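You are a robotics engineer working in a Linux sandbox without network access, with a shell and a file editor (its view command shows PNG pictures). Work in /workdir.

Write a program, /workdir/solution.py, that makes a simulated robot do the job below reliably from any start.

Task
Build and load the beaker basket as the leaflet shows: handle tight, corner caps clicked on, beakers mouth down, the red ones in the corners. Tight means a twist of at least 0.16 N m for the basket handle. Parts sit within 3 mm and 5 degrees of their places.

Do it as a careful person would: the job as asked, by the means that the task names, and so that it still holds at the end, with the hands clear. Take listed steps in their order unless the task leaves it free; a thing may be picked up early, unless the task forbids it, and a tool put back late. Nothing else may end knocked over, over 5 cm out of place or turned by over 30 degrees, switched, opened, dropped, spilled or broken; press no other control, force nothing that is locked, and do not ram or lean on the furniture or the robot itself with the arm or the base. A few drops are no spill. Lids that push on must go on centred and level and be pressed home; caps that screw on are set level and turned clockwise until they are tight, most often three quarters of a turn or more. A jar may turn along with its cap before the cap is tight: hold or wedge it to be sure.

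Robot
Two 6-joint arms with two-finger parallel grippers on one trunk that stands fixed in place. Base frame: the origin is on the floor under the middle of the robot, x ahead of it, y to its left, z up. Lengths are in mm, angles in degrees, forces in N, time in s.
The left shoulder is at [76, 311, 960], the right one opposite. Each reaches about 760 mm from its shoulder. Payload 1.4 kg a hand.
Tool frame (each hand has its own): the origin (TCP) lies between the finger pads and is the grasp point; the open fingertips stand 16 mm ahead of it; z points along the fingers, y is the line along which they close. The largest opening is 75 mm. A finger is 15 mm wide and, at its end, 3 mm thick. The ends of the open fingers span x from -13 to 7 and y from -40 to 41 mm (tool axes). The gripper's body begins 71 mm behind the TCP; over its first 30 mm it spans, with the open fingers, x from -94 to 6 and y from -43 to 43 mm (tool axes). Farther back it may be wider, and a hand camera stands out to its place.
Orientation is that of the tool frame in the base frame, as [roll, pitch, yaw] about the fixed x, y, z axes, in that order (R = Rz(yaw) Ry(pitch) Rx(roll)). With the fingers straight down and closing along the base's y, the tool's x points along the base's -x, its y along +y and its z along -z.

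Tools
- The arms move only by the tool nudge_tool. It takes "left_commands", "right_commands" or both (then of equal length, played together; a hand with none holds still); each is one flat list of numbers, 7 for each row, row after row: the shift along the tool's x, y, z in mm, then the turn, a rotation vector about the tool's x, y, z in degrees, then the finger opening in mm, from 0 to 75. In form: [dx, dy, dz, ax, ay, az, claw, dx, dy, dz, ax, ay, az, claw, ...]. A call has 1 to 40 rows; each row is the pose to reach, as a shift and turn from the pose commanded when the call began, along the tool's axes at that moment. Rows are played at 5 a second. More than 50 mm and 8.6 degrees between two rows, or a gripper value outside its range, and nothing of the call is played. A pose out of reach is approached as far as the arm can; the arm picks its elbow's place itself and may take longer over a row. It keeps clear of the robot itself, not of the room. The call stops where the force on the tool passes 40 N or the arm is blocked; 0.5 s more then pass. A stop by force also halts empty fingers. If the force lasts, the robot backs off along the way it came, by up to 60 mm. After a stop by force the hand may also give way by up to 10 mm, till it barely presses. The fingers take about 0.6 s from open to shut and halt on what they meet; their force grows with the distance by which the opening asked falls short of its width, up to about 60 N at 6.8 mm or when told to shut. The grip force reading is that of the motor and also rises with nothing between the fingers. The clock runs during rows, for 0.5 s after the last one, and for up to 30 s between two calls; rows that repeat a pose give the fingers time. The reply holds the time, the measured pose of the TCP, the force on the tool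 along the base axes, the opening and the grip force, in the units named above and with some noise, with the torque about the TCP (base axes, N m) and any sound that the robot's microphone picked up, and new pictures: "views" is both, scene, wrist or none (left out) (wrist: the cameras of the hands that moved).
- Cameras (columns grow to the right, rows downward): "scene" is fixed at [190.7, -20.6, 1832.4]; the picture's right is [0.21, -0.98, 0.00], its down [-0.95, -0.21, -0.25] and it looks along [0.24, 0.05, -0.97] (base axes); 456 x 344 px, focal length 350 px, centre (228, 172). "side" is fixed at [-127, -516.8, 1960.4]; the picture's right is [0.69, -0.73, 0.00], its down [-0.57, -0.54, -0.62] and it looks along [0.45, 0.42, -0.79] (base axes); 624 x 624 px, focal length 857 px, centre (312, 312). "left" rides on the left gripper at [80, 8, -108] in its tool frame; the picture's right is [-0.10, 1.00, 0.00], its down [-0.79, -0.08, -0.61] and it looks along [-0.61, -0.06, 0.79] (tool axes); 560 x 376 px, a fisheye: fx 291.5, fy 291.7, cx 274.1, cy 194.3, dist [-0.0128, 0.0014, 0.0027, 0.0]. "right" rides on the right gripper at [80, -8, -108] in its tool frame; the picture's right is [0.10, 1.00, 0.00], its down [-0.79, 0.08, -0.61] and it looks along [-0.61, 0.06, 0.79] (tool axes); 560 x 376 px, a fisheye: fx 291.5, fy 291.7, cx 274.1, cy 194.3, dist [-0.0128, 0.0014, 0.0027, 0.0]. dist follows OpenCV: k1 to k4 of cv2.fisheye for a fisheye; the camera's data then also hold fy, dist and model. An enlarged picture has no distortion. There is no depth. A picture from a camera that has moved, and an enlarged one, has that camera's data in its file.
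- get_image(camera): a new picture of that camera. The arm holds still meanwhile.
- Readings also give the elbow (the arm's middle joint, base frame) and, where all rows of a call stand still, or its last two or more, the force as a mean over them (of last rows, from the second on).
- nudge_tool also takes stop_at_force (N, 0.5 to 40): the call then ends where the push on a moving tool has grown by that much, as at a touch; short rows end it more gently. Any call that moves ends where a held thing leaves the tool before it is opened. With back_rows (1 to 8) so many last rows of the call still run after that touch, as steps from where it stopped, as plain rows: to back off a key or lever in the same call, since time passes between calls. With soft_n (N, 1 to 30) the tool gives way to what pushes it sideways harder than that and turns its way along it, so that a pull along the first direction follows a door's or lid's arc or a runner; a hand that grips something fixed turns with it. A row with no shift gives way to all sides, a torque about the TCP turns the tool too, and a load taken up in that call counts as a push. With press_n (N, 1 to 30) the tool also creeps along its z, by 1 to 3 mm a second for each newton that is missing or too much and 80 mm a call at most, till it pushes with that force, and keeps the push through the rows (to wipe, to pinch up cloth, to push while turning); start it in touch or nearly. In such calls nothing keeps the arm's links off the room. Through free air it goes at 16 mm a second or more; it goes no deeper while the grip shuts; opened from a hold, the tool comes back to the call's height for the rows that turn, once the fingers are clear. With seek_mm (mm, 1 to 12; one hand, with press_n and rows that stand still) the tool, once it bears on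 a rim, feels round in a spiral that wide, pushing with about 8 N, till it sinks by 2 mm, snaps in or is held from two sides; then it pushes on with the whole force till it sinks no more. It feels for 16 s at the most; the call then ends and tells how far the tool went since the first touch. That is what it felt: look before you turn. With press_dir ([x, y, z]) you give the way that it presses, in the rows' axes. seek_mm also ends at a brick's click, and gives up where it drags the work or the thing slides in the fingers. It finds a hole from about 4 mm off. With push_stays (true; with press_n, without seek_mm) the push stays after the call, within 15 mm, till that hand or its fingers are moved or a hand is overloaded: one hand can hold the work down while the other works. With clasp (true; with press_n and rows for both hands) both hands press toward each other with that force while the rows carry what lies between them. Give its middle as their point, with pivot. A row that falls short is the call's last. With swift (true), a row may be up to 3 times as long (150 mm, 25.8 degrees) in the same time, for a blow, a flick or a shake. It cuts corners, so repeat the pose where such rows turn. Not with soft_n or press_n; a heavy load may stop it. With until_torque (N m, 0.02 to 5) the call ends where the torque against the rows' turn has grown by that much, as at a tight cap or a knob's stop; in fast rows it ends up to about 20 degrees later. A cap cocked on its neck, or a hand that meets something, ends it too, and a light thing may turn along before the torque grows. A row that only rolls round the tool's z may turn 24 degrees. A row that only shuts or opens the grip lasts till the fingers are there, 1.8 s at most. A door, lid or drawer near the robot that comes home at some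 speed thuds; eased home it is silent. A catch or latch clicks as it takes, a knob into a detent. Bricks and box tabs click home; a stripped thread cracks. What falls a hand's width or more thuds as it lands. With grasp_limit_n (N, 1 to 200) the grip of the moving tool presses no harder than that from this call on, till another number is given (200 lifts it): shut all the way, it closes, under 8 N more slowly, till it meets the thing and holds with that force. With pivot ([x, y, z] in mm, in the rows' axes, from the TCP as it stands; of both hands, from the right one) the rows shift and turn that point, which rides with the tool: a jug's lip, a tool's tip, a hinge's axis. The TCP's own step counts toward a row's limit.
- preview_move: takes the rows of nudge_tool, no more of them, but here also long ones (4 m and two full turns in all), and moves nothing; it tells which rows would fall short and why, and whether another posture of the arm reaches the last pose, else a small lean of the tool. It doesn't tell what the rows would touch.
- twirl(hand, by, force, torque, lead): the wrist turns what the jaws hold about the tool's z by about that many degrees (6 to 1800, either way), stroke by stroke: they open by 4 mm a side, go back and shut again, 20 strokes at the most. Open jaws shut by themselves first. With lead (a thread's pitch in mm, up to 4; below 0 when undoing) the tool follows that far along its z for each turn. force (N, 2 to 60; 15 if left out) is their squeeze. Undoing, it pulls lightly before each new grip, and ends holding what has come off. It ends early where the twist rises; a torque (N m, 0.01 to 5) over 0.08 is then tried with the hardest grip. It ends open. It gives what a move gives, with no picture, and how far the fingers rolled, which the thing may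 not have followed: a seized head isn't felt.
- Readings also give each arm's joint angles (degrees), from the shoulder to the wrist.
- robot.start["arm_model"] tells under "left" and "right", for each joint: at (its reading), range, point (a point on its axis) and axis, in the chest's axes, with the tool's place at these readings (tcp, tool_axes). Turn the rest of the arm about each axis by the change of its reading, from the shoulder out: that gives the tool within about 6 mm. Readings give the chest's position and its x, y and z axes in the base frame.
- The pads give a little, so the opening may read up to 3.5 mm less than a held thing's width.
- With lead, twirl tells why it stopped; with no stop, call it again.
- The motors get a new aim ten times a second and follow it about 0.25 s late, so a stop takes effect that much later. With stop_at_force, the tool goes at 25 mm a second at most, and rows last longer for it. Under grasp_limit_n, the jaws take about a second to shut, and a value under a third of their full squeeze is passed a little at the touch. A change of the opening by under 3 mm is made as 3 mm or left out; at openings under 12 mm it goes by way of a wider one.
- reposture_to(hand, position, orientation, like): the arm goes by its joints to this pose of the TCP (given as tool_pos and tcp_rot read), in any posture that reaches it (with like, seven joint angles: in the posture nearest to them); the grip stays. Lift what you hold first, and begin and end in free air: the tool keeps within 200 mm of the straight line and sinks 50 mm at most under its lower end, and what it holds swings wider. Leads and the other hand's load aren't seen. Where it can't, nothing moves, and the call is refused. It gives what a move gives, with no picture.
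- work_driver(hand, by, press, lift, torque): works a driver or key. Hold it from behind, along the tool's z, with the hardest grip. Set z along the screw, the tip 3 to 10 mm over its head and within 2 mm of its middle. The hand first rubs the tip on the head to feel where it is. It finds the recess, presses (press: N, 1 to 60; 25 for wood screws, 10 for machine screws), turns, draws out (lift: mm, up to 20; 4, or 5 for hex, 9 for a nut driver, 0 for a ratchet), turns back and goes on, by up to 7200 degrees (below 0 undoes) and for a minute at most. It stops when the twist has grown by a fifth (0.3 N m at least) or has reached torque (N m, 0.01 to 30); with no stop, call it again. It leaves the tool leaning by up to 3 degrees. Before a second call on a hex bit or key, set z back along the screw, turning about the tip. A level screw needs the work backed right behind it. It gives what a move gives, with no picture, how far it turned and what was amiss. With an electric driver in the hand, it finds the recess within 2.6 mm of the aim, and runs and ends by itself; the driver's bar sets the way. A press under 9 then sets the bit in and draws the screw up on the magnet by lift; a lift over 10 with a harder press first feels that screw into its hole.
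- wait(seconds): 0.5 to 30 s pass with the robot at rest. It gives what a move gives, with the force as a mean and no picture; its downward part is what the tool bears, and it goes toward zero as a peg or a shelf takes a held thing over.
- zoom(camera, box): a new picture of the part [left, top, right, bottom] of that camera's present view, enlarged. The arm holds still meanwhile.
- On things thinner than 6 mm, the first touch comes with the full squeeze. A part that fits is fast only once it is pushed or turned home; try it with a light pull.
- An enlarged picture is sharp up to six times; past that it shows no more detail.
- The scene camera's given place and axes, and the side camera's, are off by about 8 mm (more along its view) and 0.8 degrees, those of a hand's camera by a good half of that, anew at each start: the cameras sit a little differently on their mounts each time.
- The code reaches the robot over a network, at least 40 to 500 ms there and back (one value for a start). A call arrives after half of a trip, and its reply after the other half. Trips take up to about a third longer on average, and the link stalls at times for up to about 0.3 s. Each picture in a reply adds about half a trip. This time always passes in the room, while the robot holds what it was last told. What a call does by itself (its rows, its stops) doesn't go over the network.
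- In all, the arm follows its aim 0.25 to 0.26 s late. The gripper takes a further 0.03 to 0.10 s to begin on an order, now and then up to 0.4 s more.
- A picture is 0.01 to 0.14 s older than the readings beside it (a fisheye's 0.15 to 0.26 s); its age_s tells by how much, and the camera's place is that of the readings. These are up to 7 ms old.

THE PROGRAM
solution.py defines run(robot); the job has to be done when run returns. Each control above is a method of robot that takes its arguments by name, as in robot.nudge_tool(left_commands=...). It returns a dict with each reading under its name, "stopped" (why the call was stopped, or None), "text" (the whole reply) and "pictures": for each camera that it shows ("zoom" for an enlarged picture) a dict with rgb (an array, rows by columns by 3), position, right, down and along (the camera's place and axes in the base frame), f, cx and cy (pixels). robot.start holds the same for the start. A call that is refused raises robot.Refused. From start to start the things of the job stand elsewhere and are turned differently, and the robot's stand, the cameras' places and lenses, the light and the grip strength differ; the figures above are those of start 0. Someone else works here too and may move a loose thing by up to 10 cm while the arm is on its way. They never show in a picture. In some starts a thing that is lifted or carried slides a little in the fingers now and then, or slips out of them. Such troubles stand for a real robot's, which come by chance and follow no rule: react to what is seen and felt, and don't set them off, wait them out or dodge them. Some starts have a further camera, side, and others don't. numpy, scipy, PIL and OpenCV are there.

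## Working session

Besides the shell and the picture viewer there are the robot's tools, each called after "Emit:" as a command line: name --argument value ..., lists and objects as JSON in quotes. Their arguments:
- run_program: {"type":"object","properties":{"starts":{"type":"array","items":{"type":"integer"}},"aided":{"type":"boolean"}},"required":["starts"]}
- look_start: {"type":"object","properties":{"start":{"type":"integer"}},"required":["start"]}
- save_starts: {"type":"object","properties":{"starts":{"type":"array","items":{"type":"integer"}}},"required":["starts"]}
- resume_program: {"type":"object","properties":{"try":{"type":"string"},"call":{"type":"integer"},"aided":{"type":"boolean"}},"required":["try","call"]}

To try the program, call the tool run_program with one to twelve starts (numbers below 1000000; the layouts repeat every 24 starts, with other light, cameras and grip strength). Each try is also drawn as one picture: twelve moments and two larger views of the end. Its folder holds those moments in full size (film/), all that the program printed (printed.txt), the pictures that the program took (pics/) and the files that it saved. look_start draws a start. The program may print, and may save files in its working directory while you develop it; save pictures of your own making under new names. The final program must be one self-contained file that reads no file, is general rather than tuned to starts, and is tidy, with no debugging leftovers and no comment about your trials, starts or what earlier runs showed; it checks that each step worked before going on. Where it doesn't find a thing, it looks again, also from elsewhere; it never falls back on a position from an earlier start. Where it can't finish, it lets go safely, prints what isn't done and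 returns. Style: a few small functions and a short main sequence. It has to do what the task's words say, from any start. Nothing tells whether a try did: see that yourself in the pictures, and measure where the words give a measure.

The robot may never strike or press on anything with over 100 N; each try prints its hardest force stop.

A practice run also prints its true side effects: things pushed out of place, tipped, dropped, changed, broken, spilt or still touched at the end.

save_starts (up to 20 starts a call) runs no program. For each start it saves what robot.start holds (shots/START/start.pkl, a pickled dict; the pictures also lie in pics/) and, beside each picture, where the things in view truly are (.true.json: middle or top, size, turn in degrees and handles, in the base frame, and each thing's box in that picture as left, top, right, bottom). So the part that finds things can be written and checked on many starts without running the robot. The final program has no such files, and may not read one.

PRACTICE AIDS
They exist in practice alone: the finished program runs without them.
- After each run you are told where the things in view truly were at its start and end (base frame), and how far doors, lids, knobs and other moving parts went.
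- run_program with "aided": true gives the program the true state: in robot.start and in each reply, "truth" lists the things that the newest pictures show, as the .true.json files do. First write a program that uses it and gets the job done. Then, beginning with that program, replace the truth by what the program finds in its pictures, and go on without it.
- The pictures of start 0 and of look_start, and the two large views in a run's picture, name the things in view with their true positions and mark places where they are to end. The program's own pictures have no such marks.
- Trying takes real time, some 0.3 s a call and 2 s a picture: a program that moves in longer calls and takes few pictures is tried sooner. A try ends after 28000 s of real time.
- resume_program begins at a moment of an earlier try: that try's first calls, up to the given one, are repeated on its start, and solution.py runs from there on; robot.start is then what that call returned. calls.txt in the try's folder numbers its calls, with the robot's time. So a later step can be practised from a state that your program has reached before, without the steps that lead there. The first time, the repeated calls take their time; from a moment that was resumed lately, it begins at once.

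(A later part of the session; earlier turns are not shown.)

```bash
cd /workdir; awk '$1>820' runs/020_start2/out.txt | grep -v "learn\|stops so far" | cut -c1-200 | head -62
```

```text
 820.7   push [ -0.  -0. -17.] [-97.63 103.33  51.23] -> [-98.05 103.53  50.04] F [-1.1 -0.6 18.1] snap
 821.9   grip (30,) 30.4 0.0
 823.9   line [-98.44 105.76 103.28] err [ 0.86  1.01 -3.3  -0.05  0.12 -0.07]
 823.9   refit green [192, 193, 194] 0.60 135 at [-96.54 105.11  59.18] moved [ 1.43  1.49 -0.36 -0.02 -0.04  0.18]
 823.9   TRUE corner cap [-96. 103.  60.] yaw -147.0 tilt 0
 823.9   SITS green [-0.46  2.06 -0.32] tilt 0.8
 823.9 CHECKPOINT 667 9
 823.9 PLAN red [ 63.73 -61.1    6.  ]  right from [-110.23  180.82   38.13] tilt 35 cost 5.0 at [ 0.  0. 58.] rooms [13.    4.11] open 60.0 q [55. 52. 72. 22. 92.  5.] [ 22.  48.  79.  20.  78. -14.]
 828.6   refit red [195, 196, 197] 0.90 135 at [-111.07  180.77   36.59] moved [-0.84 -0.03 -1.54  0.41  0.06 -0.23]
 831.1   line [-110.96  180.88   83.15] err [ 0.1   0.11  0.56  0.   -0.04  0.24]
 831.1   align 1 calls [ -1.06   1.61 -21.97] -> [-0.1  -0.11 -0.56 -0.    0.04 -0.24]
 832.9   line [-109.73  180.45   58.29] err [ 1.33 -0.33 -0.3   0.03 -0.18 -0.27]
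 832.9   align 0 calls [-1.33  0.33  0.3 ] -> [-1.33  0.33  0.3  -0.03  0.18  0.27]
 835.3   grip (0, 18) 39.4 14.7
 837.4   line [-111.51  178.79   54.01] err [-1.36 -1.37 -8.55 -0.67  0.45  0.05]
 842.4   refit red [198, 199, 200] 0.87 165 at [ 69.89 -63.67 113.7 ] moved [ 0.92  0.85 -0.8   0.49 -0.22  0.02]
 842.4   refit red [198, 199, 200] 0.87 165 at [ 69.93 -63.63 113.65] moved [ 0.97  0.89 -0.85  0.54 -0.26  0.02]
 844.5   line [ 65.26 -59.61  66.68] err [ 1.53  1.48 -1.32 -0.23 -0.1  -0.03]
 846.1   align 2 calls [-6.78  2.22 -9.71] -> [ 0.67  0.91  2.51  0.91 -0.26  0.25]
 846.1   refit red [201, 202, 203] 0.87 171 at [ 62.89 -61.27 101.03] moved [ 0.05  0.14 -0.16  0.31  0.11  0.01]
 846.1   refit red [201, 202, 203] 0.87 171 at [ 62.89 -61.27 101.02] moved [ 0.05  0.14 -0.17  0.32  0.1   0.01]
 849.0   line [ 62.74 -61.02  13.2 ] err [-0.99  0.09  0.2  -0.08  0.23 -0.14]
 850.6   align 1 calls [ 0.99 -0.09 -0.2 ] -> [-0.23 -0.35 -0.71 -0.11 -0.04  0.12]
 850.6   refit red [204, 205, 206] 0.66 78 at [ 63.07 -59.38  49.86] moved [ 0.03  0.25  0.22 -0.04  0.2   0.01]
 850.6   refit red [204, 205, 206] 0.69 75 at [ 62.43 -59.56  50.45] moved [-0.58  0.1   0.83 -1.76  2.47 -0.03]
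 852.7   align 1 calls [ 0.81 -1.75 -0.87] -> [-0.06 -0.21 -0.52  0.69  0.12 -0.28]
 852.7   refit red [207, 208, 209] 0.69 76 at [ 63.58 -61.39  49.81] moved [-0.65 -0.22  0.25 -0.47  0.75 -0.01]
 852.7   refit red [207, 208, 209] 0.71 76 at [ 63.36 -61.41  50.05] moved [-0.86 -0.23  0.51 -1.23  1.71 -0.04]
 855.2   line [ 67.62 -59.83   6.55] err [ 3.88  1.25  2.08  0.44 -0.37 -0.14]
 856.4   grip (50,) 50.4 0.0
 858.4   line [ 66.64 -61.61 106.82] err [ 0.07 -1.3  -3.08 -0.01  0.21 -0.06]
 858.4   refit red [210, 211, 212] 0.71 89 at [ 66.96 -59.71  42.82] moved [-0.43  0.39  0.28  0.07  0.01 -0.03]
 858.4   TRUE juice beaker [ 67. -60.  42.] yaw 80.0 tilt 180
 858.4   OFF red [3.23 1.39 0.82] tilt 0.6
 858.4 CHECKPOINT 702 9
 858.4 PLAN red [ 63.73 -61.1    6.  ]  right from [ 66.96 -59.71  42.82] tilt 35 cost 6.3 at [ 0.  0. 58.] rooms [4.76 4.11] open 53.0 q [ 21.  50.  74.  25.  72. -24.] [ 22.  48.  79.  20.  78. -14.
 861.4   refit red [213, 214, 215] 0.70 94 at [ 67.34 -59.52  42.86] moved [ 0.39  0.19  0.03  0.04  0.02 -0.23]
 863.9   line [ 68.01 -59.85  89.88] err [ 0.67 -0.34  1.03  0.12 -0.05 -0.3 ]
 863.9   align 1 calls [ -1.1    0.97 -23.95] -> [-0.67  0.33 -1.03 -0.12  0.05  0.3 ]
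 865.7   line [ 66.98 -59.42  65.59] err [-0.37  0.1   0.73 -0.01 -0.23  0.14]
 865.7   align 0 calls [ 0.36 -0.1  -0.73] -> [ 0.36 -0.1  -0.73  0.01  0.23 -0.14]
 867.9   grip (0, 18) 37.6 14.8
 870.0   line [ 66.42 -60.05  63.05] err [-0.7  -0.78 -5.8  -0.21  0.57 -0.12]
 871.8   refit red [216, 217, 218] 0.87 165 at [ 62.45 -61.75 100.6 ] moved [-0.21  0.36 -0.42 -0.1   0.68  0.  ]
 871.8   refit red [216, 217, 218] 0.87 165 at [ 62.5  -61.72 100.6 ] moved [-0.16  0.39 -0.41 -0.22  0.82 -0.  ]
 874.0   align 1 calls [2.07 0.99 3.39] -> [ 0.04  0.59  2.63  0.36 -0.94  0.02]
 874.0   refit red [219, 220, 221] 0.87 167 at [ 64.25 -61.09 101.46] moved [ 0.05  0.05 -0.02  0.16  0.23  0.01]
 874.0   refit red [219, 220, 221] 0.87 167 at [ 64.27 -61.08 101.46] moved [ 0.07  0.05 -0.02  0.13  0.27  0.01]
 876.9   line [ 64.22 -63.96  12.31] err [ 0.47 -2.87 -0.67 -0.39 -0.06 -0.36]
 878.4   align 1 calls [-0.49  2.86  0.69] -> [-0.58  0.36  0.27 -0.22  0.05 -0.03]
 878.4   refit red [222, 223, 224] 0.67 70 at [ 63.98 -60.92  49.05] moved [ 0.11  0.08  0.29 -0.15  0.32 -0.  ]
 878.4   refit red [222, 223, 224] 0.68 71 at [ 63.47 -60.96  49.78] moved [-0.35  0.08  1.04 -2.31  2.87 -0.03]
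 880.8   line [ 66.5  -61.78   6.42] err [ 2.76 -0.68  1.93 -0.17 -0.2  -0.26]
 881.9   grip (50,) 50.4 0.0
 883.9   line [ 66.49 -60.9  108.34] err [ 1.28  1.51 -2.1  -0.03 -0.02  0.05]
 883.9   refit red [225, 226, 227] 0.73 87 at [ 65.99 -62.62  42.83] moved [-0.39 -0.94  0.42  0.06  0.09  0.02]
 883.9   TRUE juice beaker [ 66. -63.  42.] yaw 69.0 tilt 180
 883.9   OFF red [ 2.25 -1.51  0.83] tilt 0.2
 883.9 CHECKPOINT 730 9
 883.9 PLAN red [ 63.73 -61.1    6.  ]  right from [ 65.99 -62.62  42.83] tilt 30 cost 5.9 at [ 0.  0. 58.] rooms [5.51 3.83] open 53.0 q [ 21.  54.  66.  34.  75. -25.] [ 23.  52.  70.  30.  80. -15.
 887.1   refit red [228, 229, 230] 0.73 93 at [ 66.07 -62.55  42.97] moved [ 0.08  0.07  0.14  0.02  0.15 -0.02]
 889.4   line [ 66.43 -62.39  87.18] err [ 0.37  0.17 -1.79  0.11  0.02 -0.14]
```

```bash
cd /workdir; awk '$1>891' runs/020_start2/out.txt | grep -v "learn\|stops so far" | cut -c1-260 | head -22; echo; awk '$1>2185 && $1<2330' runs/020_start5/out.txt | grep -v "learn\|stops so far" | cut -c1-260 | head -22; grep -h "OFF\|SITS\|PLAN" runs/020_start5/out.txt | awk '$1>1590' | cut -c1-120
```

```text
 891.2   line [ 65.83 -62.89  63.43] err [-0.24 -0.35 -1.54 -0.16  0.11  0.21]
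 891.2   align 0 calls [0.24 0.34 1.54] -> [ 0.24  0.34  1.54  0.16 -0.11 -0.21]
 893.3   grip (0, 18) 37.6 14.2
 896.2 STOP right stopped in row 6 (right hand): the held thing left the tool; the commanded pose is now the measured one [0.7, -0.1, -0.4] [0.01, 0.0, -0.04] 6.2
 897.0 PRINT Setback: stopped in row 6 (right hand): the held thing left the tool; the commanded pose is now the measured one
 898.2   grip (12.0,) 12.0 0.0
 925.0 seek False [231, 232, 233, 234, 235, 236] [('red', -41, 187, 37), ('red', 140, 281, 38), ('red', 60, 247, 38), ('red', 67, -59, 44), ('blu', 35, 160, 37), ('blu', 125, 168, 37), ('blu', -27, 285, 37), ('blu', -116, 284, 38)]
 925.0 CHECKPOINT 753 9
 925.0 PLAN red [ 63.73 -61.1    6.  ]  right from [ 67.15 -59.09  43.59] tilt 35 cost 6.2 at [ 0.  0. 58.] rooms [4.99 4.11] open 53.0 q [ 21.  50.  74.  25.  72. -24.] [ 22.  48.  79.  20.  78. -14.]
 935.0   refit red [237, 238, 239] 0.71 94 at [ 67.41 -59.71  43.  ] moved [ 0.26 -0.62 -0.59  0.05  0.17 -0.01]
 937.3   line [ 67.04 -60.12  88.18] err [-0.37 -0.4  -0.83  0.03 -0.2   0.23]
 937.3   align 1 calls [ -3.35  -1.48 -25.39] -> [ 0.37  0.4   0.82 -0.03  0.2  -0.23]
 939.0   line [ 67.39 -59.98  64.4 ] err [-0.02 -0.27 -0.6   0.12 -0.08 -0.29]
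 939.0   align 0 calls [0.02 0.27 0.6 ] -> [ 0.02  0.27  0.6  -0.12  0.08  0.29]
 941.0   grip (0, 18) 39.2 14.4
 943.2   line [ 69.04 -60.19  64.86] err [ 1.3  -0.21 -4.14 -0.05  0.13 -0.12]
 945.0   refit red [240, 241, 242] 0.86 167 at [ 62.31 -61.94 102.25] moved [-0.68  0.12 -0.39 -1.01  1.78 -0.01]
 945.0   refit red [240, 241, 242] 0.85 166 at [ 62.4  -61.85 102.27] moved [-0.59  0.21 -0.37 -1.39  2.16 -0.01]
 947.2   line [ 61.19 -62.23  63.5 ] err [-2.59 -1.13 -4.47 -0.14  0.57 -0.29]
 948.8   align 2 calls [2.84 1.65 1.71] -> [ 0.94  0.11  2.77  0.01 -0.07 -0.25]
 948.8   refit red [243, 244, 245] 0.83 171 at [ 62.36 -60.49 100.96] moved [ 0.1   0.09 -0.    0.05  0.37  0.01]
 948.8   refit red [243, 244, 245] 0.83 171 at [ 62.38 -60.44 100.98] moved [ 0.12  0.14  0.02 -0.02  0.5   0.  ]

2185.5   align 3 calls [  4.09  -0.58 -15.91] -> [ 1.06 -0.91  1.36  0.85  1.03  0.46]
2187.4   line [-65.41 161.68  55.08] err [-5.2   0.87 -2.88 -0.39  0.33  0.58]
2192.6   line [-61.91 165.19  60.02] err [-1.7   4.43  2.05  0.29 -0.1   0.19]
2194.4   align 4 calls [ 5.18 -0.94  2.9 ] -> [1.58 0.22 0.43 1.19 0.62 0.15]
2197.5   grip (0, 18) 37.7 15.9
2200.3 STOP right stopped in row 8 (right hand): the held thing left the tool; the commanded pose is now the measured one [0.1, 1.2, -1.4] [0.03, -0.03, -0.03] 13.7
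2201.2 PRINT Setback: stopped in row 8 (right hand): the held thing left the tool; the commanded pose is now the measured one
2202.6   grip (12.0,) 12.0 0.0
2230.8 seek False [501, 502, 503, 504, 505, 506] [('red', 122, 241, 37), ('red', -58, 163, 38), ('red', 52, 263, 37), ('blu', 46, 163, 37), ('blu', -40, 267, 38), ('blu', 129, 158, 36)]
2230.8 CHECKPOINT 1568 11
2230.8 PLAN red [64.15 66.22  6.  ]  right from [-57.57 162.7   37.78] tilt 35 cost 5.0 at [ 0.  0. 58.] rooms [13.    4.09] open 60.0 q [47. 47. 82. 14. 88. -1.] [31. 54. 68. 22. 85. -6.]
2243.0   refit red [507, 508, 509] 0.89 137 at [-57.94 162.92  37.06] moved [-0.38  0.23 -0.72  0.08  0.25 -0.41]
2246.7   line [-55.83 161.61  82.53] err [ 2.11 -1.32 -0.52  0.02 -0.07 -0.37]
2248.4   align 2 calls [ -3.08  -0.94 -23.82] -> [-0.4   1.26  1.01 -0.28 -0.63 -0.05]
2250.3   line [-56.46 161.37  58.61] err [ 1.48 -1.56 -0.44 -0.12  0.05 -0.23]
2252.0   align 1 calls [-1.49  1.55  0.44] -> [-0.36  0.63  0.52 -0.25 -0.44 -0.09]
2254.8   grip (0, 18) 37.1 14.4
2257.1   line [-56.18 163.77  61.46] err [ 1.67  0.93 -1.6   0.03  0.11 -0.1 ]
2260.2   refit red [510, 511, 512] 0.81 136 at [ 69.44  63.22 109.16] moved [ 0.44  0.26 -1.51  0.39 -0.43  0.  ]
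2260.2   refit red [510, 511, 512] 0.82 136 at [ 69.56  63.33 108.98] moved [ 0.56  0.38 -1.7   0.47 -0.51  0.  ]
2263.1   line [67.7  64.8  70.86] err [ 3.53 -1.46  2.88  0.22 -0.26 -0.48]
2266.6   align 3 calls [-5.91  2.72 -5.17] -> [-0.46 -0.21  0.57 -0.55 -0.42 -0.26]
1638.9   OFF red [-1.52  2.58 -0.17] tilt 0.4
1638.9 PLAN red [ 61.87 -57.76   6.  ]  right from [ 60.35 -55.18  41.83] tilt 25 cost 5.8 at [ 0.  0. 58.] rooms [3.9  
1701.3   OFF red [-1.98  2.17 -0.36] tilt 0.2
1701.3 PLAN red [ 61.87 -57.76   6.  ]  right from [ 59.89 -55.59  41.64] tilt 25 cost 6.0 at [ 0.  0. 58.] rooms [3.44 
1758.5   OFF red [-1.08  3.22 -0.27] tilt 0.4
1758.5 PLAN red [ 61.87 -57.76   6.  ]  right from [ 60.79 -54.54  41.73] tilt 25 cost 5.7 at [ 0.  0. 58.] rooms [4.17 
1805.4   OFF red [-1.06  4.16 -0.32] tilt 0.0
1805.4 PLAN red [ 61.87 -57.76   6.  ]  right from [ 60.82 -53.59  41.68] tilt 25 cost 6.1 at [ 0.  0. 58.] rooms [3.3  
1907.5   OFF red [-0.98  2.93 -0.2 ] tilt 0.2
1907.5 PLAN red [ 61.87 -57.76   6.  ]  right from [ 60.89 -54.83  41.8 ] tilt 25 cost 5.6 at [ 0.  0. 58.] rooms [4.3  
1987.4   OFF red [-1.16  2.49 -0.3 ] tilt 0.1
1987.4 PLAN red [ 61.87 -57.76   6.  ]  right from [ 60.71 -55.26  41.7 ] tilt 25 cost 5.7 at [ 0.  0. 58.] rooms [4.11 
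2070.9   OFF red [-0.3   2.73 -0.58] tilt 0.1
2070.9 PLAN red [ 61.87 -57.76   6.  ]  right from [ 61.57 -55.03  41.42] tilt 25 cost 5.5 at [ 0.  0. 58.] rooms [4.58 
2109.1   SITS red [ 0.51  1.86 -0.27] tilt 0.1
2109.1 PLAN blue [63.01  4.23  6.  ]  right from [-149.16  263.17   37.47] tilt 30 cost 6.3 at [ 0.  0. 58.] rooms [12.9
2173.3   SITS blue [0.03 1.4  2.27] tilt 0.4
2173.3 PLAN red [64.15 66.22  6.  ]  right from [-59.52 160.12  37.8 ] tilt 35 cost 5.0 at [ 0.  0. 58.] rooms [13.    4
2230.8 PLAN red [64.15 66.22  6.  ]  right from [-57.57 162.7   37.78] tilt 35 cost 5.0 at [ 0.  0. 58.] rooms [13.    4
2282.1   OFF red [ 2.35 -0.85  0.14] tilt 0.1
2282.1 PLAN red [64.15 66.22  6.  ]  right from [66.49 65.38 42.13] tilt 35 cost 6.4 at [ 0.  0. 58.] rooms [4.84 4.09] 
2314.8   OFF red [ 2.98 -0.31 -1.07] tilt 0.3
2314.8 PLAN red [64.15 66.22  6.  ]  right from [67.13 65.92 40.93] tilt 35 cost 6.5 at [ 0.  0. 58.] rooms [4.77 4.09] 
2347.9   OFF red [0.86 2.34 1.28] tilt 0.3
2347.9 PLAN red [64.15 66.22  6.  ]  right from [65.   68.56 43.27] tilt 35 cost 6.1 at [ 0.  0. 58.] rooms [5.78 4.09] 
2389.9   SITS red [ 1.79 -0.15 -0.9 ] tilt 0.2
2389.9 PLAN blue [ -0.12 -56.62   6.  ]  right from [ 46.24 162.76  37.08] tilt 45 cost 5.9 at [ 0.  0. 58.] rooms [12.8
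2433.2   SITS blue [ 0.34 -0.88  1.55] tilt 0.2
2433.2 PLAN blue [ 2.16 67.36  6.  ]  left from [-39.95 267.19  37.78] tilt 25 cost 4.8 at [ 0.  0. 58.] rooms [12.97  3
2480.2   SITS blue [-1.19 -1.8   0.46] tilt 0.1
2480.2 PLAN red [-62.11 -55.48   6.  ]  left from [ 51.8  262.71  36.71] tilt 35 cost 4.9 at [ 0.  0. 58.] rooms [12.93 
2528.6   OFF red [-3.24 -1.05  0.19] tilt 0.2
2528.6 PLAN red [-62.11 -55.48   6.  ]  right from [-65.35 -56.53  42.19] tilt 5 cost 4.7 at [ 0.  0. 58.] rooms [5.49 3
2618.0   SITS red [ 0.19 -1.04  0.92] tilt 0.4
2618.0 PLAN blue [-60.97   6.51   6.  ]  left from [129.42 158.22  35.77] tilt 40 cost 5.7 at [ 0.  0. 58.] rooms [12.5 
2667.1   SITS blue [-1.54 -1.27 -0.23] tilt 0.1
2667.1 PLAN red [-59.83  68.5    6.  ]  left from [122.42 241.44  36.67] tilt 35 cost 5.2 at [ 0.  0. 58.] rooms [12.88 
2713.3   OFF red [-2.08  0.88 -0.04] tilt 0.1
2713.3 PLAN red [-59.83  68.5    6.  ]  right from [-61.91  69.38  41.96] tilt 15 cost 4.5 at [ 0.  0. 58.] rooms [5.48 
2781.1   OFF red [2.31 0.24 0.65] tilt 0.7
2781.1 PLAN red [-59.83  68.5    6.  ]  right from [-57.52  68.74  42.65] tilt 15 cost 5.1 at [ 0.  0. 58.] rooms [3.87 
2821.5   OFF red [2.22 2.34 1.22] tilt 0.7
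2821.5 PLAN red [-59.83  68.5    6.  ]  right from [-57.61  70.84  43.23] tilt 15 cost 4.5 at [ 0.  0. 58.] rooms [5.45 
2862.1   OFF red [4.8  4.2  1.23] tilt 1.4
2862.1 PLAN red [-59.83  68.5    6.  ]  right from [-55.03  72.69  43.23] tilt 15 cost 4.6 at [ 0.  0. 58.] rooms [5.41 
2909.5   OFF red [1.12 2.34 0.15] tilt 0.2
2909.5 PLAN red [-59.83  68.5    6.  ]  right from [-58.71  70.84  42.16] tilt 15 cost 4.5 at [ 0.  0. 58.] rooms [5.48 
2969.4   SITS red [ 0.58 -0.17 -0.13] tilt 0.1
2984.1   SITS red [ 0.39  1.64 -0.11] tilt 0.1
2984.1   SITS blue [-0.45  1.41  0.92] tilt 0.3
2984.1   SITS red [ 1.89 -0.45  0.45] tilt 0.4
2984.1   SITS blue [-1.47 -0.91  1.76] tilt 0.4
2984.1   SITS blue [-0.59 -1.51  1.18] tilt 0.2
2984.1   SITS red [ 0.69 -1.21  1.72] tilt 0.2
2984.1   SITS blue [-1.1  -0.42  0.66] tilt 0.3
2984.1   SITS red [ 0.87 -0.56  0.81] tilt 0.3
```

View /workdir/runs/020_start2/film.png

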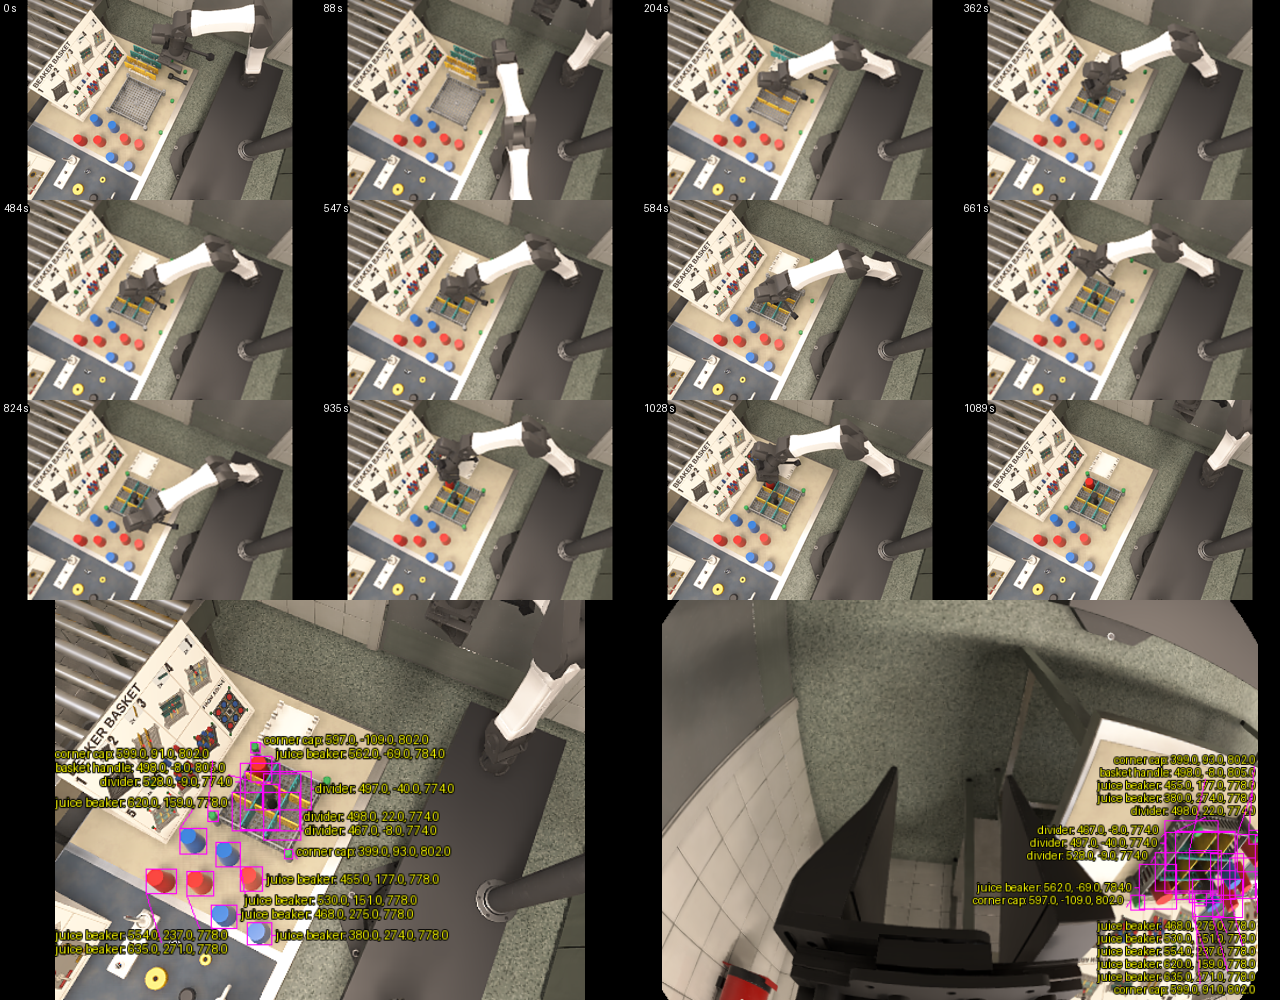

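```bash
cd /workdir; grep -v "learn\|stops so far" runs/020_start5/out.txt | awk '$1>1590' | grep -B9 "OFF\|SITS" | grep -v "refit\|TRUE\|^--\|grip\|BASKET" | cut -c1-125 | head -56
```

```text
1620.2   line [ 60.42 -58.55  12.94] err [-1.45 -0.79 -0.05 -0.4   0.15  0.01]
1632.4   align 7 calls [1.45 0.79 0.06] -> [-1.01 -0.88  1.47  1.    1.06  0.25]
1635.5   line [ 59.53 -56.95   5.73] err [-2.35  0.8   1.22 -0.45 -0.14  0.41]
1638.9   line [ 58.   -56.05 105.09] err [-1.68  1.34 -3.29 -0.19  0.13  0.19]
1638.9   OFF red [-1.52  2.58 -0.17] tilt 0.4
1691.4   line [ 58.95 -57.11  11.84] err [-2.93  0.63 -1.16 -0.34  0.07  0.24]
1694.8   align 2 calls [ 2.92 -0.65  1.16] -> [ 0.71 -0.62  2.38  0.76  0.57  0.05]
1697.8   line [ 59.71 -56.79   5.87] err [-2.18  0.96  1.36 -0.24 -0.36  0.53]
1701.3   line [ 59.47 -54.73 105.36] err [-0.52  0.75 -3.49 -0.13  0.33  0.07]
1701.3   OFF red [-1.98  2.17 -0.36] tilt 0.2
1750.4   line [ 59.81 -54.75  13.29] err [-2.09  2.98  0.28 -0.14 -0.02  0.59]
1752.2   align 5 calls [ 4.05 -1.55  4.4 ] -> [-0.63 -0.64  1.27  0.87  0.63  0.28]
1755.0   line [ 60.65 -55.22   5.78] err [-1.26  2.53  1.26 -0.33 -0.38  0.58]
1758.5   line [ 59.34 -54.62 104.43] err [-1.08  0.9  -3.66 -0.11  0.45  0.1 ]
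1758.5   OFF red [-1.08  3.22 -0.27] tilt 0.4
1797.2   line [ 59.08 -55.33  11.98] err [-2.81  2.41 -1.02 -0.15  0.18  0.39]
1798.9   align 1 calls [ 2.79 -2.43  1.02] -> [0.55 0.24 0.89 1.08 0.47 0.02]
1802.0   line [ 60.4  -54.31   5.56] err [-1.5   3.44  1.05 -0.06 -0.04  0.4 ]
1805.4   line [ 60.26 -53.98 102.35] err [-0.05  1.26 -2.77  0.05  0.06  0.09]
1805.4   OFF red [-1.06  4.16 -0.32] tilt 0.0
1899.1   line [ 60.31 -54.77  14.14] err [-1.59  2.97  1.13 -0.23 -0.04  0.57]
1900.8   align 2 calls [3.66 0.34 2.26] -> [ 0.46  0.08 -0.61  1.19  0.34  0.21]
1904.0   line [ 60.32 -55.62   5.9 ] err [-1.57  2.13  1.4  -0.01 -0.    0.39]
1907.5   line [ 61.44 -54.91 106.96] err [ 1.14  1.95 -0.5   0.   -0.32  0.24]
1907.5   OFF red [-0.98  2.93 -0.2 ] tilt 0.2
1978.9   line [ 61.86 -55.78  14.01] err [-0.03  1.98  1.   -0.26 -0.2   0.46]
1980.7   align 3 calls [ 1.58 -2.18  1.63] -> [0.48 0.63 0.12 0.96 0.21 0.04]
1983.9   line [ 60.09 -55.6    5.92] err [-1.8   2.15  1.42 -0.06 -0.14  0.35]
1987.4   line [ 57.78 -55.01 101.66] err [-3.21  0.15 -6.11 -0.19  0.83  0.11]
1987.4   OFF red [-1.16  2.49 -0.3 ] tilt 0.1
2058.7   line [ 62.   -55.94  15.61] err [ 0.1   1.82  2.61 -0.14 -0.21  0.46]
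2064.1   align 9 calls [2.13 1.4  1.43] -> [-0.54  0.23  3.19  0.91  0.64  0.08]
2067.3   line [ 60.42 -55.34   5.56] err [-1.47  2.42  1.05 -0.21 -0.04  0.3 ]
2070.9   line [ 60.7  -55.14 106.68] err [-0.12  0.5  -0.98 -0.04  0.17  0.11]
2070.9   OFF red [-0.3   2.73 -0.58] tilt 0.1
2100.9   line [ 58.61 -56.14   9.75] err [-3.29  1.59 -3.23 -0.19  0.39  0.3 ]
2102.6   align 1 calls [ 3.26 -1.61  3.25] -> [ 0.01  0.06  2.95  0.98  0.41 -0.15]
2105.7   line [ 60.34 -55.66   5.8 ] err [-1.54  2.1   1.3  -0.19  0.02  0.23]
2109.1   line [ 60.54 -54.01 103.1 ] err [-0.57  1.89 -1.88 -0.19  0.46  0.19]
2109.1   SITS red [ 0.51  1.86 -0.27] tilt 0.1
2160.2   line [59.44  5.76  9.97] err [-3.6   1.5  -3.   -0.18  0.6   0.28]
2167.0   align 4 calls [ 3.57 -1.52  3.03] -> [ 0.76 -0.72  2.99  1.14  0.59  0.12]
2169.9   line [62.45  6.13  6.67] err [-0.58  1.9   2.17 -0.03 -0.32  0.26]
2173.3   line [ 63.86   8.67 109.36] err [ 1.78  1.51 -0.23 -0.01 -0.06  0.11]
2173.3   SITS blue [0.03 1.4  2.27] tilt 0.4
2270.3   line [65.1  63.67 12.57] err [ 0.95 -2.55 -0.42 -0.09  0.04 -0.2 ]
2275.5   align 3 calls [-0.96  2.55  0.43] -> [-1.04 -0.02 -0.43 -0.52 -0.06 -0.45]
2278.5   line [66.18 65.21  5.19] err [ 2.03 -1.02  0.69  0.06 -0.04 -0.17]
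2282.1   line [ 64.04  64.42 101.33] err [-1.72 -0.85 -7.86 -0.42  0.86  0.  ]
2282.1   OFF red [ 2.35 -0.85  0.14] tilt 0.1
2306.0   line [65.87 64.14 13.71] err [ 1.72 -2.09  0.72 -0.42  0.09 -0.15]
2307.7   align 1 calls [-1.72  2.09 -0.71] -> [-0.07  0.47 -0.67 -0.23 -0.61  0.2 ]
2311.4   line [67.11 66.61  4.92] err [ 2.97  0.38  0.44 -0.08 -0.3  -0.13]
2314.8   line [ 69.77  67.72 111.17] err [ 4.21  1.81  2.07  0.34 -0.59 -0.09]
2314.8   OFF red [ 2.98 -0.31 -1.07] tilt 0.3
2340.4   line [63.78 65.74 14.93] err [-0.36 -0.48  1.94  0.01  0.23 -0.36]
```

```bash
cd /workdir && wc -l src/*.py dev/*.py
```

```text
    20 src/a_head.py
   109 src/b_geometry.py
    94 src/c_shapes.py
   240 src/d_views.py
   132 src/e_parts.py
   284 src/f_arm.py
    95 src/g_plan.py
   242 src/h_cell.py
   250 src/i_skills.py
    81 src/j_main.py
    50 dev/base.py
   132 dev/dbg.py
    20 dev/e1.py
    11 dev/e2.py
    20 dev/e3.py
    30 dev/e4.py
    54 dev/e5.py
     9 dev/ed.py
    69 dev/explib.py
     3 dev/head.py
   101 dev/kin.py
    61 dev/lib.py
    14 dev/tile.py
     9 dev/undef.py
   131 dev/vis0.py
     1 dev/x1.py
    10 dev/x2.py
    18 dev/x3.py
     9 dev/x4.py
    20 dev/x5.py
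  2319 total
```

```bash
cd /workdir && cat src/a_head.py src/b_geometry.py src/c_shapes.py
```

```text
"""Builds and loads the beaker basket: dividers, handle, corner caps, beakers.

All places are in the basket's frame (origin on the table under its middle). Each arm measures
its own errors on pictures of the basket; the parts are found as outlines in the pictures.
"""
from collections import Counter
from contextlib import suppress

import cv2
import numpy as np
from scipy.spatial import cKDTree
from scipy.spatial.transform import Rotation

cv2.setNumThreads(1)


class Trouble(Exception):
    """A step did not work out."""


# ---------------------------------------------------------------- geometry

X, Y, Z = np.eye(3)
DOWN = np.diag([-1., 1, -1])


def turn(axis, angle):
    """Rotation matrices about a coordinate axis (0, 1, 2), for any shape of angles in degrees."""
    a = np.radians(np.asarray(angle, float))
    R = np.zeros(a.shape + (3, 3))
    i, j = (axis + 1) % 3, (axis + 2) % 3
    R[..., axis, axis] = 1
    R[..., i, i] = R[..., j, j] = np.cos(a)
    R[..., j, i] = np.sin(a)
    R[..., i, j] = -np.sin(a)
    return R


def rot(v):
    return cv2.Rodrigues(np.radians(np.asarray(v, float)))[0]


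def rotvec(R):
    return np.degrees(Rotation.from_matrix(R).as_rotvec())


def pose(R=np.eye(3), p=(0, 0, 0)):
    R, p = np.asarray(R, float), np.asarray(p, float)
    T = np.zeros(np.broadcast_shapes(R.shape[:-2], p.shape[:-1]) + (4, 4))
    T[..., :3, :3], T[..., :3, 3], T[..., 3, 3] = R, p, 1
    return T


def inv(T):
    return np.linalg.inv(T)


def apply(T, P):
    return np.asarray(P, float) @ np.swapaxes(T[..., :3, :3], -1, -2) + (T[..., None, :3, 3] if T.ndim > 2 else T[:3, 3])


def shifted(T, d):
    return pose(p=d) @ T


def nudged(T, x, centre):
    """T turned by x[3:] about centre and shifted by x[:3]."""
    R = rot(x[3:6])
    return pose(R, centre - R @ centre + x[:3]) @ T


def offset(A, B, centre):
    """The nudge about centre that takes pose B to pose A."""
    D = A @ inv(B)
    return np.r_[apply(D, centre) - centre, rotvec(D[:3, :3])]


def unit(v):
    return v / (np.linalg.norm(v, axis=-1, keepdims=True) + 1e-9)


def norm(v):
    return np.linalg.norm(v, axis=-1)


def aim(yaw, tilt, lean=0):
    """Fingers down, then turned by yaw, tilted away from the camera's side and leant sideways."""
    return turn(2, yaw) @ DOWN @ turn(1, -np.asarray(tilt, float)) @ turn(0, lean)


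# ---------------------------------------------------------------- the arm's links

SHOULDER, UPPER, FORE, WRIST, HAND = 20., 264., np.array([245., 0, 60]), 74., np.array([44., 0, 166.3])
JOINTS = [0, 1, 3, 4, 5, 6]


def links(q, sign):
    """Tool pose, joint points and joint axes from the shoulder's foot; sign is 1 for the right arm."""
    q = np.asarray(q, float)
    R0 = turn(2, sign * q[..., 0])
    R3 = R0 @ turn(1, q[..., 1:4].sum(-1) - 180)
    R4 = R3 @ turn(0, sign * (90 - q[..., 4]))
    R = R4 @ turn(2, -sign * q[..., 5]) @ DOWN
    p1 = R0 @ (SHOULDER * X)
    p2 = p1 + R0 @ turn(1, q[..., 1]) @ (UPPER * Z)
    p3 = p2 + R0 @ turn(1, q[..., 1] + q[..., 2] - 90) @ FORE
    p4 = p3 - R3 @ (WRIST * Z)
    axes = [sign * R0[..., 2]] + [R0[..., 1]] * 3 + [-sign * R3[..., 0], -sign * R4[..., 2]]
    return pose(R, p4 + R @ HAND), np.stack([0 * p1, p1, p2, p3, p4, p4], -2), np.stack(axes, -2)


def solve_links(T, sign):
    """Joint angles for tool poses, elbow up; an elbow angle of 0 marks a pose out of reach."""
    w = T[..., :3, 3] - T[..., :3, :3] @ HAND
    yaw = np.degrees(np.arctan2(w[..., 1], w[..., 0]))
    M = turn(2, -yaw) @ T[..., :3, :3] @ DOWN
    pitch = np.arctan2(M[..., 0, 2], M[..., 2, 2])
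    r = np.hypot(w[..., 0], w[..., 1]) - SHOULDER + WRIST * np.sin(pitch)
    h = w[..., 2] + WRIST * np.cos(pitch)
    fore = norm(FORE)
    c = (r * r + h * h - UPPER ** 2 - fore ** 2) / (2 * UPPER * fore)
    bend = np.arccos(np.clip(c, -1, 1))
    q1 = np.degrees(np.arctan2(r, h) - np.arctan2(fore * np.sin(bend), UPPER + fore * np.cos(bend)))
    q2 = np.degrees(bend + np.arctan2(FORE[2], FORE[0]))
    return np.stack([sign * yaw, q1, np.where(c < 1, q2, 0), np.degrees(pitch) + 180 - q1 - q2,
                     90 + sign * np.degrees(np.arcsin(np.clip(M[..., 1, 2], -1, 1))),
                     -sign * np.degrees(np.arctan2(M[..., 1, 0], M[..., 1, 1]))], -1)


# ---------------------------------------------------------------- shapes

def box(z0, z1, half_x, half_y, x=0, y=0):
    return x, y, z0, z1, half_x, half_y, 0, 0


def cone(z0, z1, r0, r1, x=0, y=0):
    return x, y, z0, z1, 0, 0, r0, r1


FLOOR, RIM, WALL, PITCH, SLOT, CELL, POST, PEG, BOSS, STUD = 6, 50, 91, 12.714, 31, 62, 100, 60, 10, 24
CORNERS = [(1, -1), (1, 1), (-1, -1), (-1, 1)]
SIDES = [(1, 0), (0, -1), (0, 1), (-1, 0)]
DIVIDER, BEAKER = [box(0, 52, 90, 2)], [cone(0, 72, 24.5, 18)]
SHAPES = {
    'yellow': DIVIDER, 'teal': DIVIDER, 'red': BEAKER, 'blue': BEAKER,
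    'green': [cone(0, 16, 10, 10), cone(16, 19, 10, 7.5)],
    'black': [cone(0, 15, 12.8, 12.8), cone(15, 22, 12.8, 7.6), cone(22, 78.5, 7.6, 7.6), cone(78.5, 87, 7.6, 15.5),
              cone(87, 101.5, 15.5, 15.5), cone(101.5, 105, 15.5, 13.2)],
    'basket': [box(0, RIM, 2, WALL + 4, x=s * (WALL + 2)) for s in (-1, 1)]
    + [box(0, RIM, WALL + 4, 2, y=s * (WALL + 2)) for s in (-1, 1)]
    + [cone(0, top, r, r, a * POST, b * POST) for a, b in CORNERS for top, r in ((RIM, 9.3), (PEG, 4.9))]
    + [cone(0, BOSS, 14, 14), cone(0, STUD, 4, 4), box(0, FLOOR, WALL, WALL)],
}


def ring(count):
    angle = np.arange(count) * 2 * np.pi / count
    return np.c_[np.cos(angle), np.sin(angle), np.zeros(count)]


def vertices(piece):
    x, y, z0, z1, half_x, half_y, r0, r1 = piece
    if r0:
        return np.vstack([ring(40) * r0 + (x, y, z0), ring(40) * r1 + (x, y, z1)])
    return np.array([(x + a * half_x, y + b * half_y, z) for a, b in CORNERS for z in (z0, z1)], float)


class Thing:
    """A union of boxes and cones at a pose."""

    def __init__(self, kind, T=np.eye(4), pieces=None):
        self.kind, self.pose = kind, T
        self.pieces = np.array(SHAPES[kind] if pieces is None else pieces, float)
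        self.hulls = [vertices(piece) for piece in self.pieces]
        self.height = self.pieces[:, 3].max()
        self.radius = norm(np.vstack(self.hulls) - Z * self.height / 2).max()
        self.round = bool(self.pieces[0, 6])

    @property
    def centre(self):
        return apply(self.pose, Z * self.height / 2)

    def points(self):
        return apply(self.pose, np.vstack(self.hulls))

    def skin(self):
        """Points spread over the surface, in the thing's own frame."""
        if self.round:
            ends = [(hull[:40:5], hull[40::5]) for hull in self.hulls]
            return np.vstack([a + (b - a) * t for a, b in ends for t in np.linspace(.1, .9, int(np.ptp([a, b], 0)[0, 2] / 18) + 2)])
        return np.array([(x, 0, z) for x in np.linspace(-88, 88, 13) for z in (2, 18, 34, 50)])

    def distance(self, P):
        """Signed distance of points from the surface."""
        Q = apply(inv(self.pose), P)[..., None, :]
        x, y, z0, z1, half_x, half_y, r0, r1 = self.pieces.T
        a, b = np.abs(Q[..., 0] - x) - half_x, np.abs(Q[..., 1] - y) - half_y
        side = np.hypot(np.maximum(a, 0), np.maximum(b, 0)) + np.minimum(np.maximum(a, b), 0)
        side -= r0 + (r1 - r0) * np.clip((Q[..., 2] - z0) / (z1 - z0), 0, 1)
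        end = np.maximum(z0 - Q[..., 2], Q[..., 2] - z1)
        return (np.hypot(np.maximum(side, 0), np.maximum(end, 0)) + np.minimum(np.maximum(side, end), 0)).min(-1)

    def may_hide(self, other, eye):
        ray = other.centre - eye
        along = np.clip((self.centre - eye) @ ray / (ray @ ray), 0, 1)
        return norm(eye + along * ray - self.centre) < self.radius + other.radius

    def hides(self, P, eye):
        """Which points the pieces' boxes hide from the eye."""
        x, y, z0, z1, half_x, half_y, r0, r1 = self.pieces.T
        r = .4 * (r0 + r1) - .3
        low, high = np.c_[x - half_x - r, y - half_y - r, z0], np.c_[x + half_x + r, y + half_y + r, z1 - .3]
        back = inv(self.pose)
        Q = apply(back, P)[:, None]
        ray = apply(back, eye) - Q + 1e-7
        a, b = (low - Q) / ray, (high - Q) / ray
        return (np.minimum(np.maximum(a, b).min(2), 1) > np.maximum(np.minimum(a, b).max(2), 0)).any(1)


LEAFLET = Thing('leaflet', pose(turn(1, 25), (174, -10, 0)), [box(0, 260, 10, 200, 10)])
RACK = Thing('rack', pose(p=(65, -206, 0)), [box(0, 24, 70, 66)])
```

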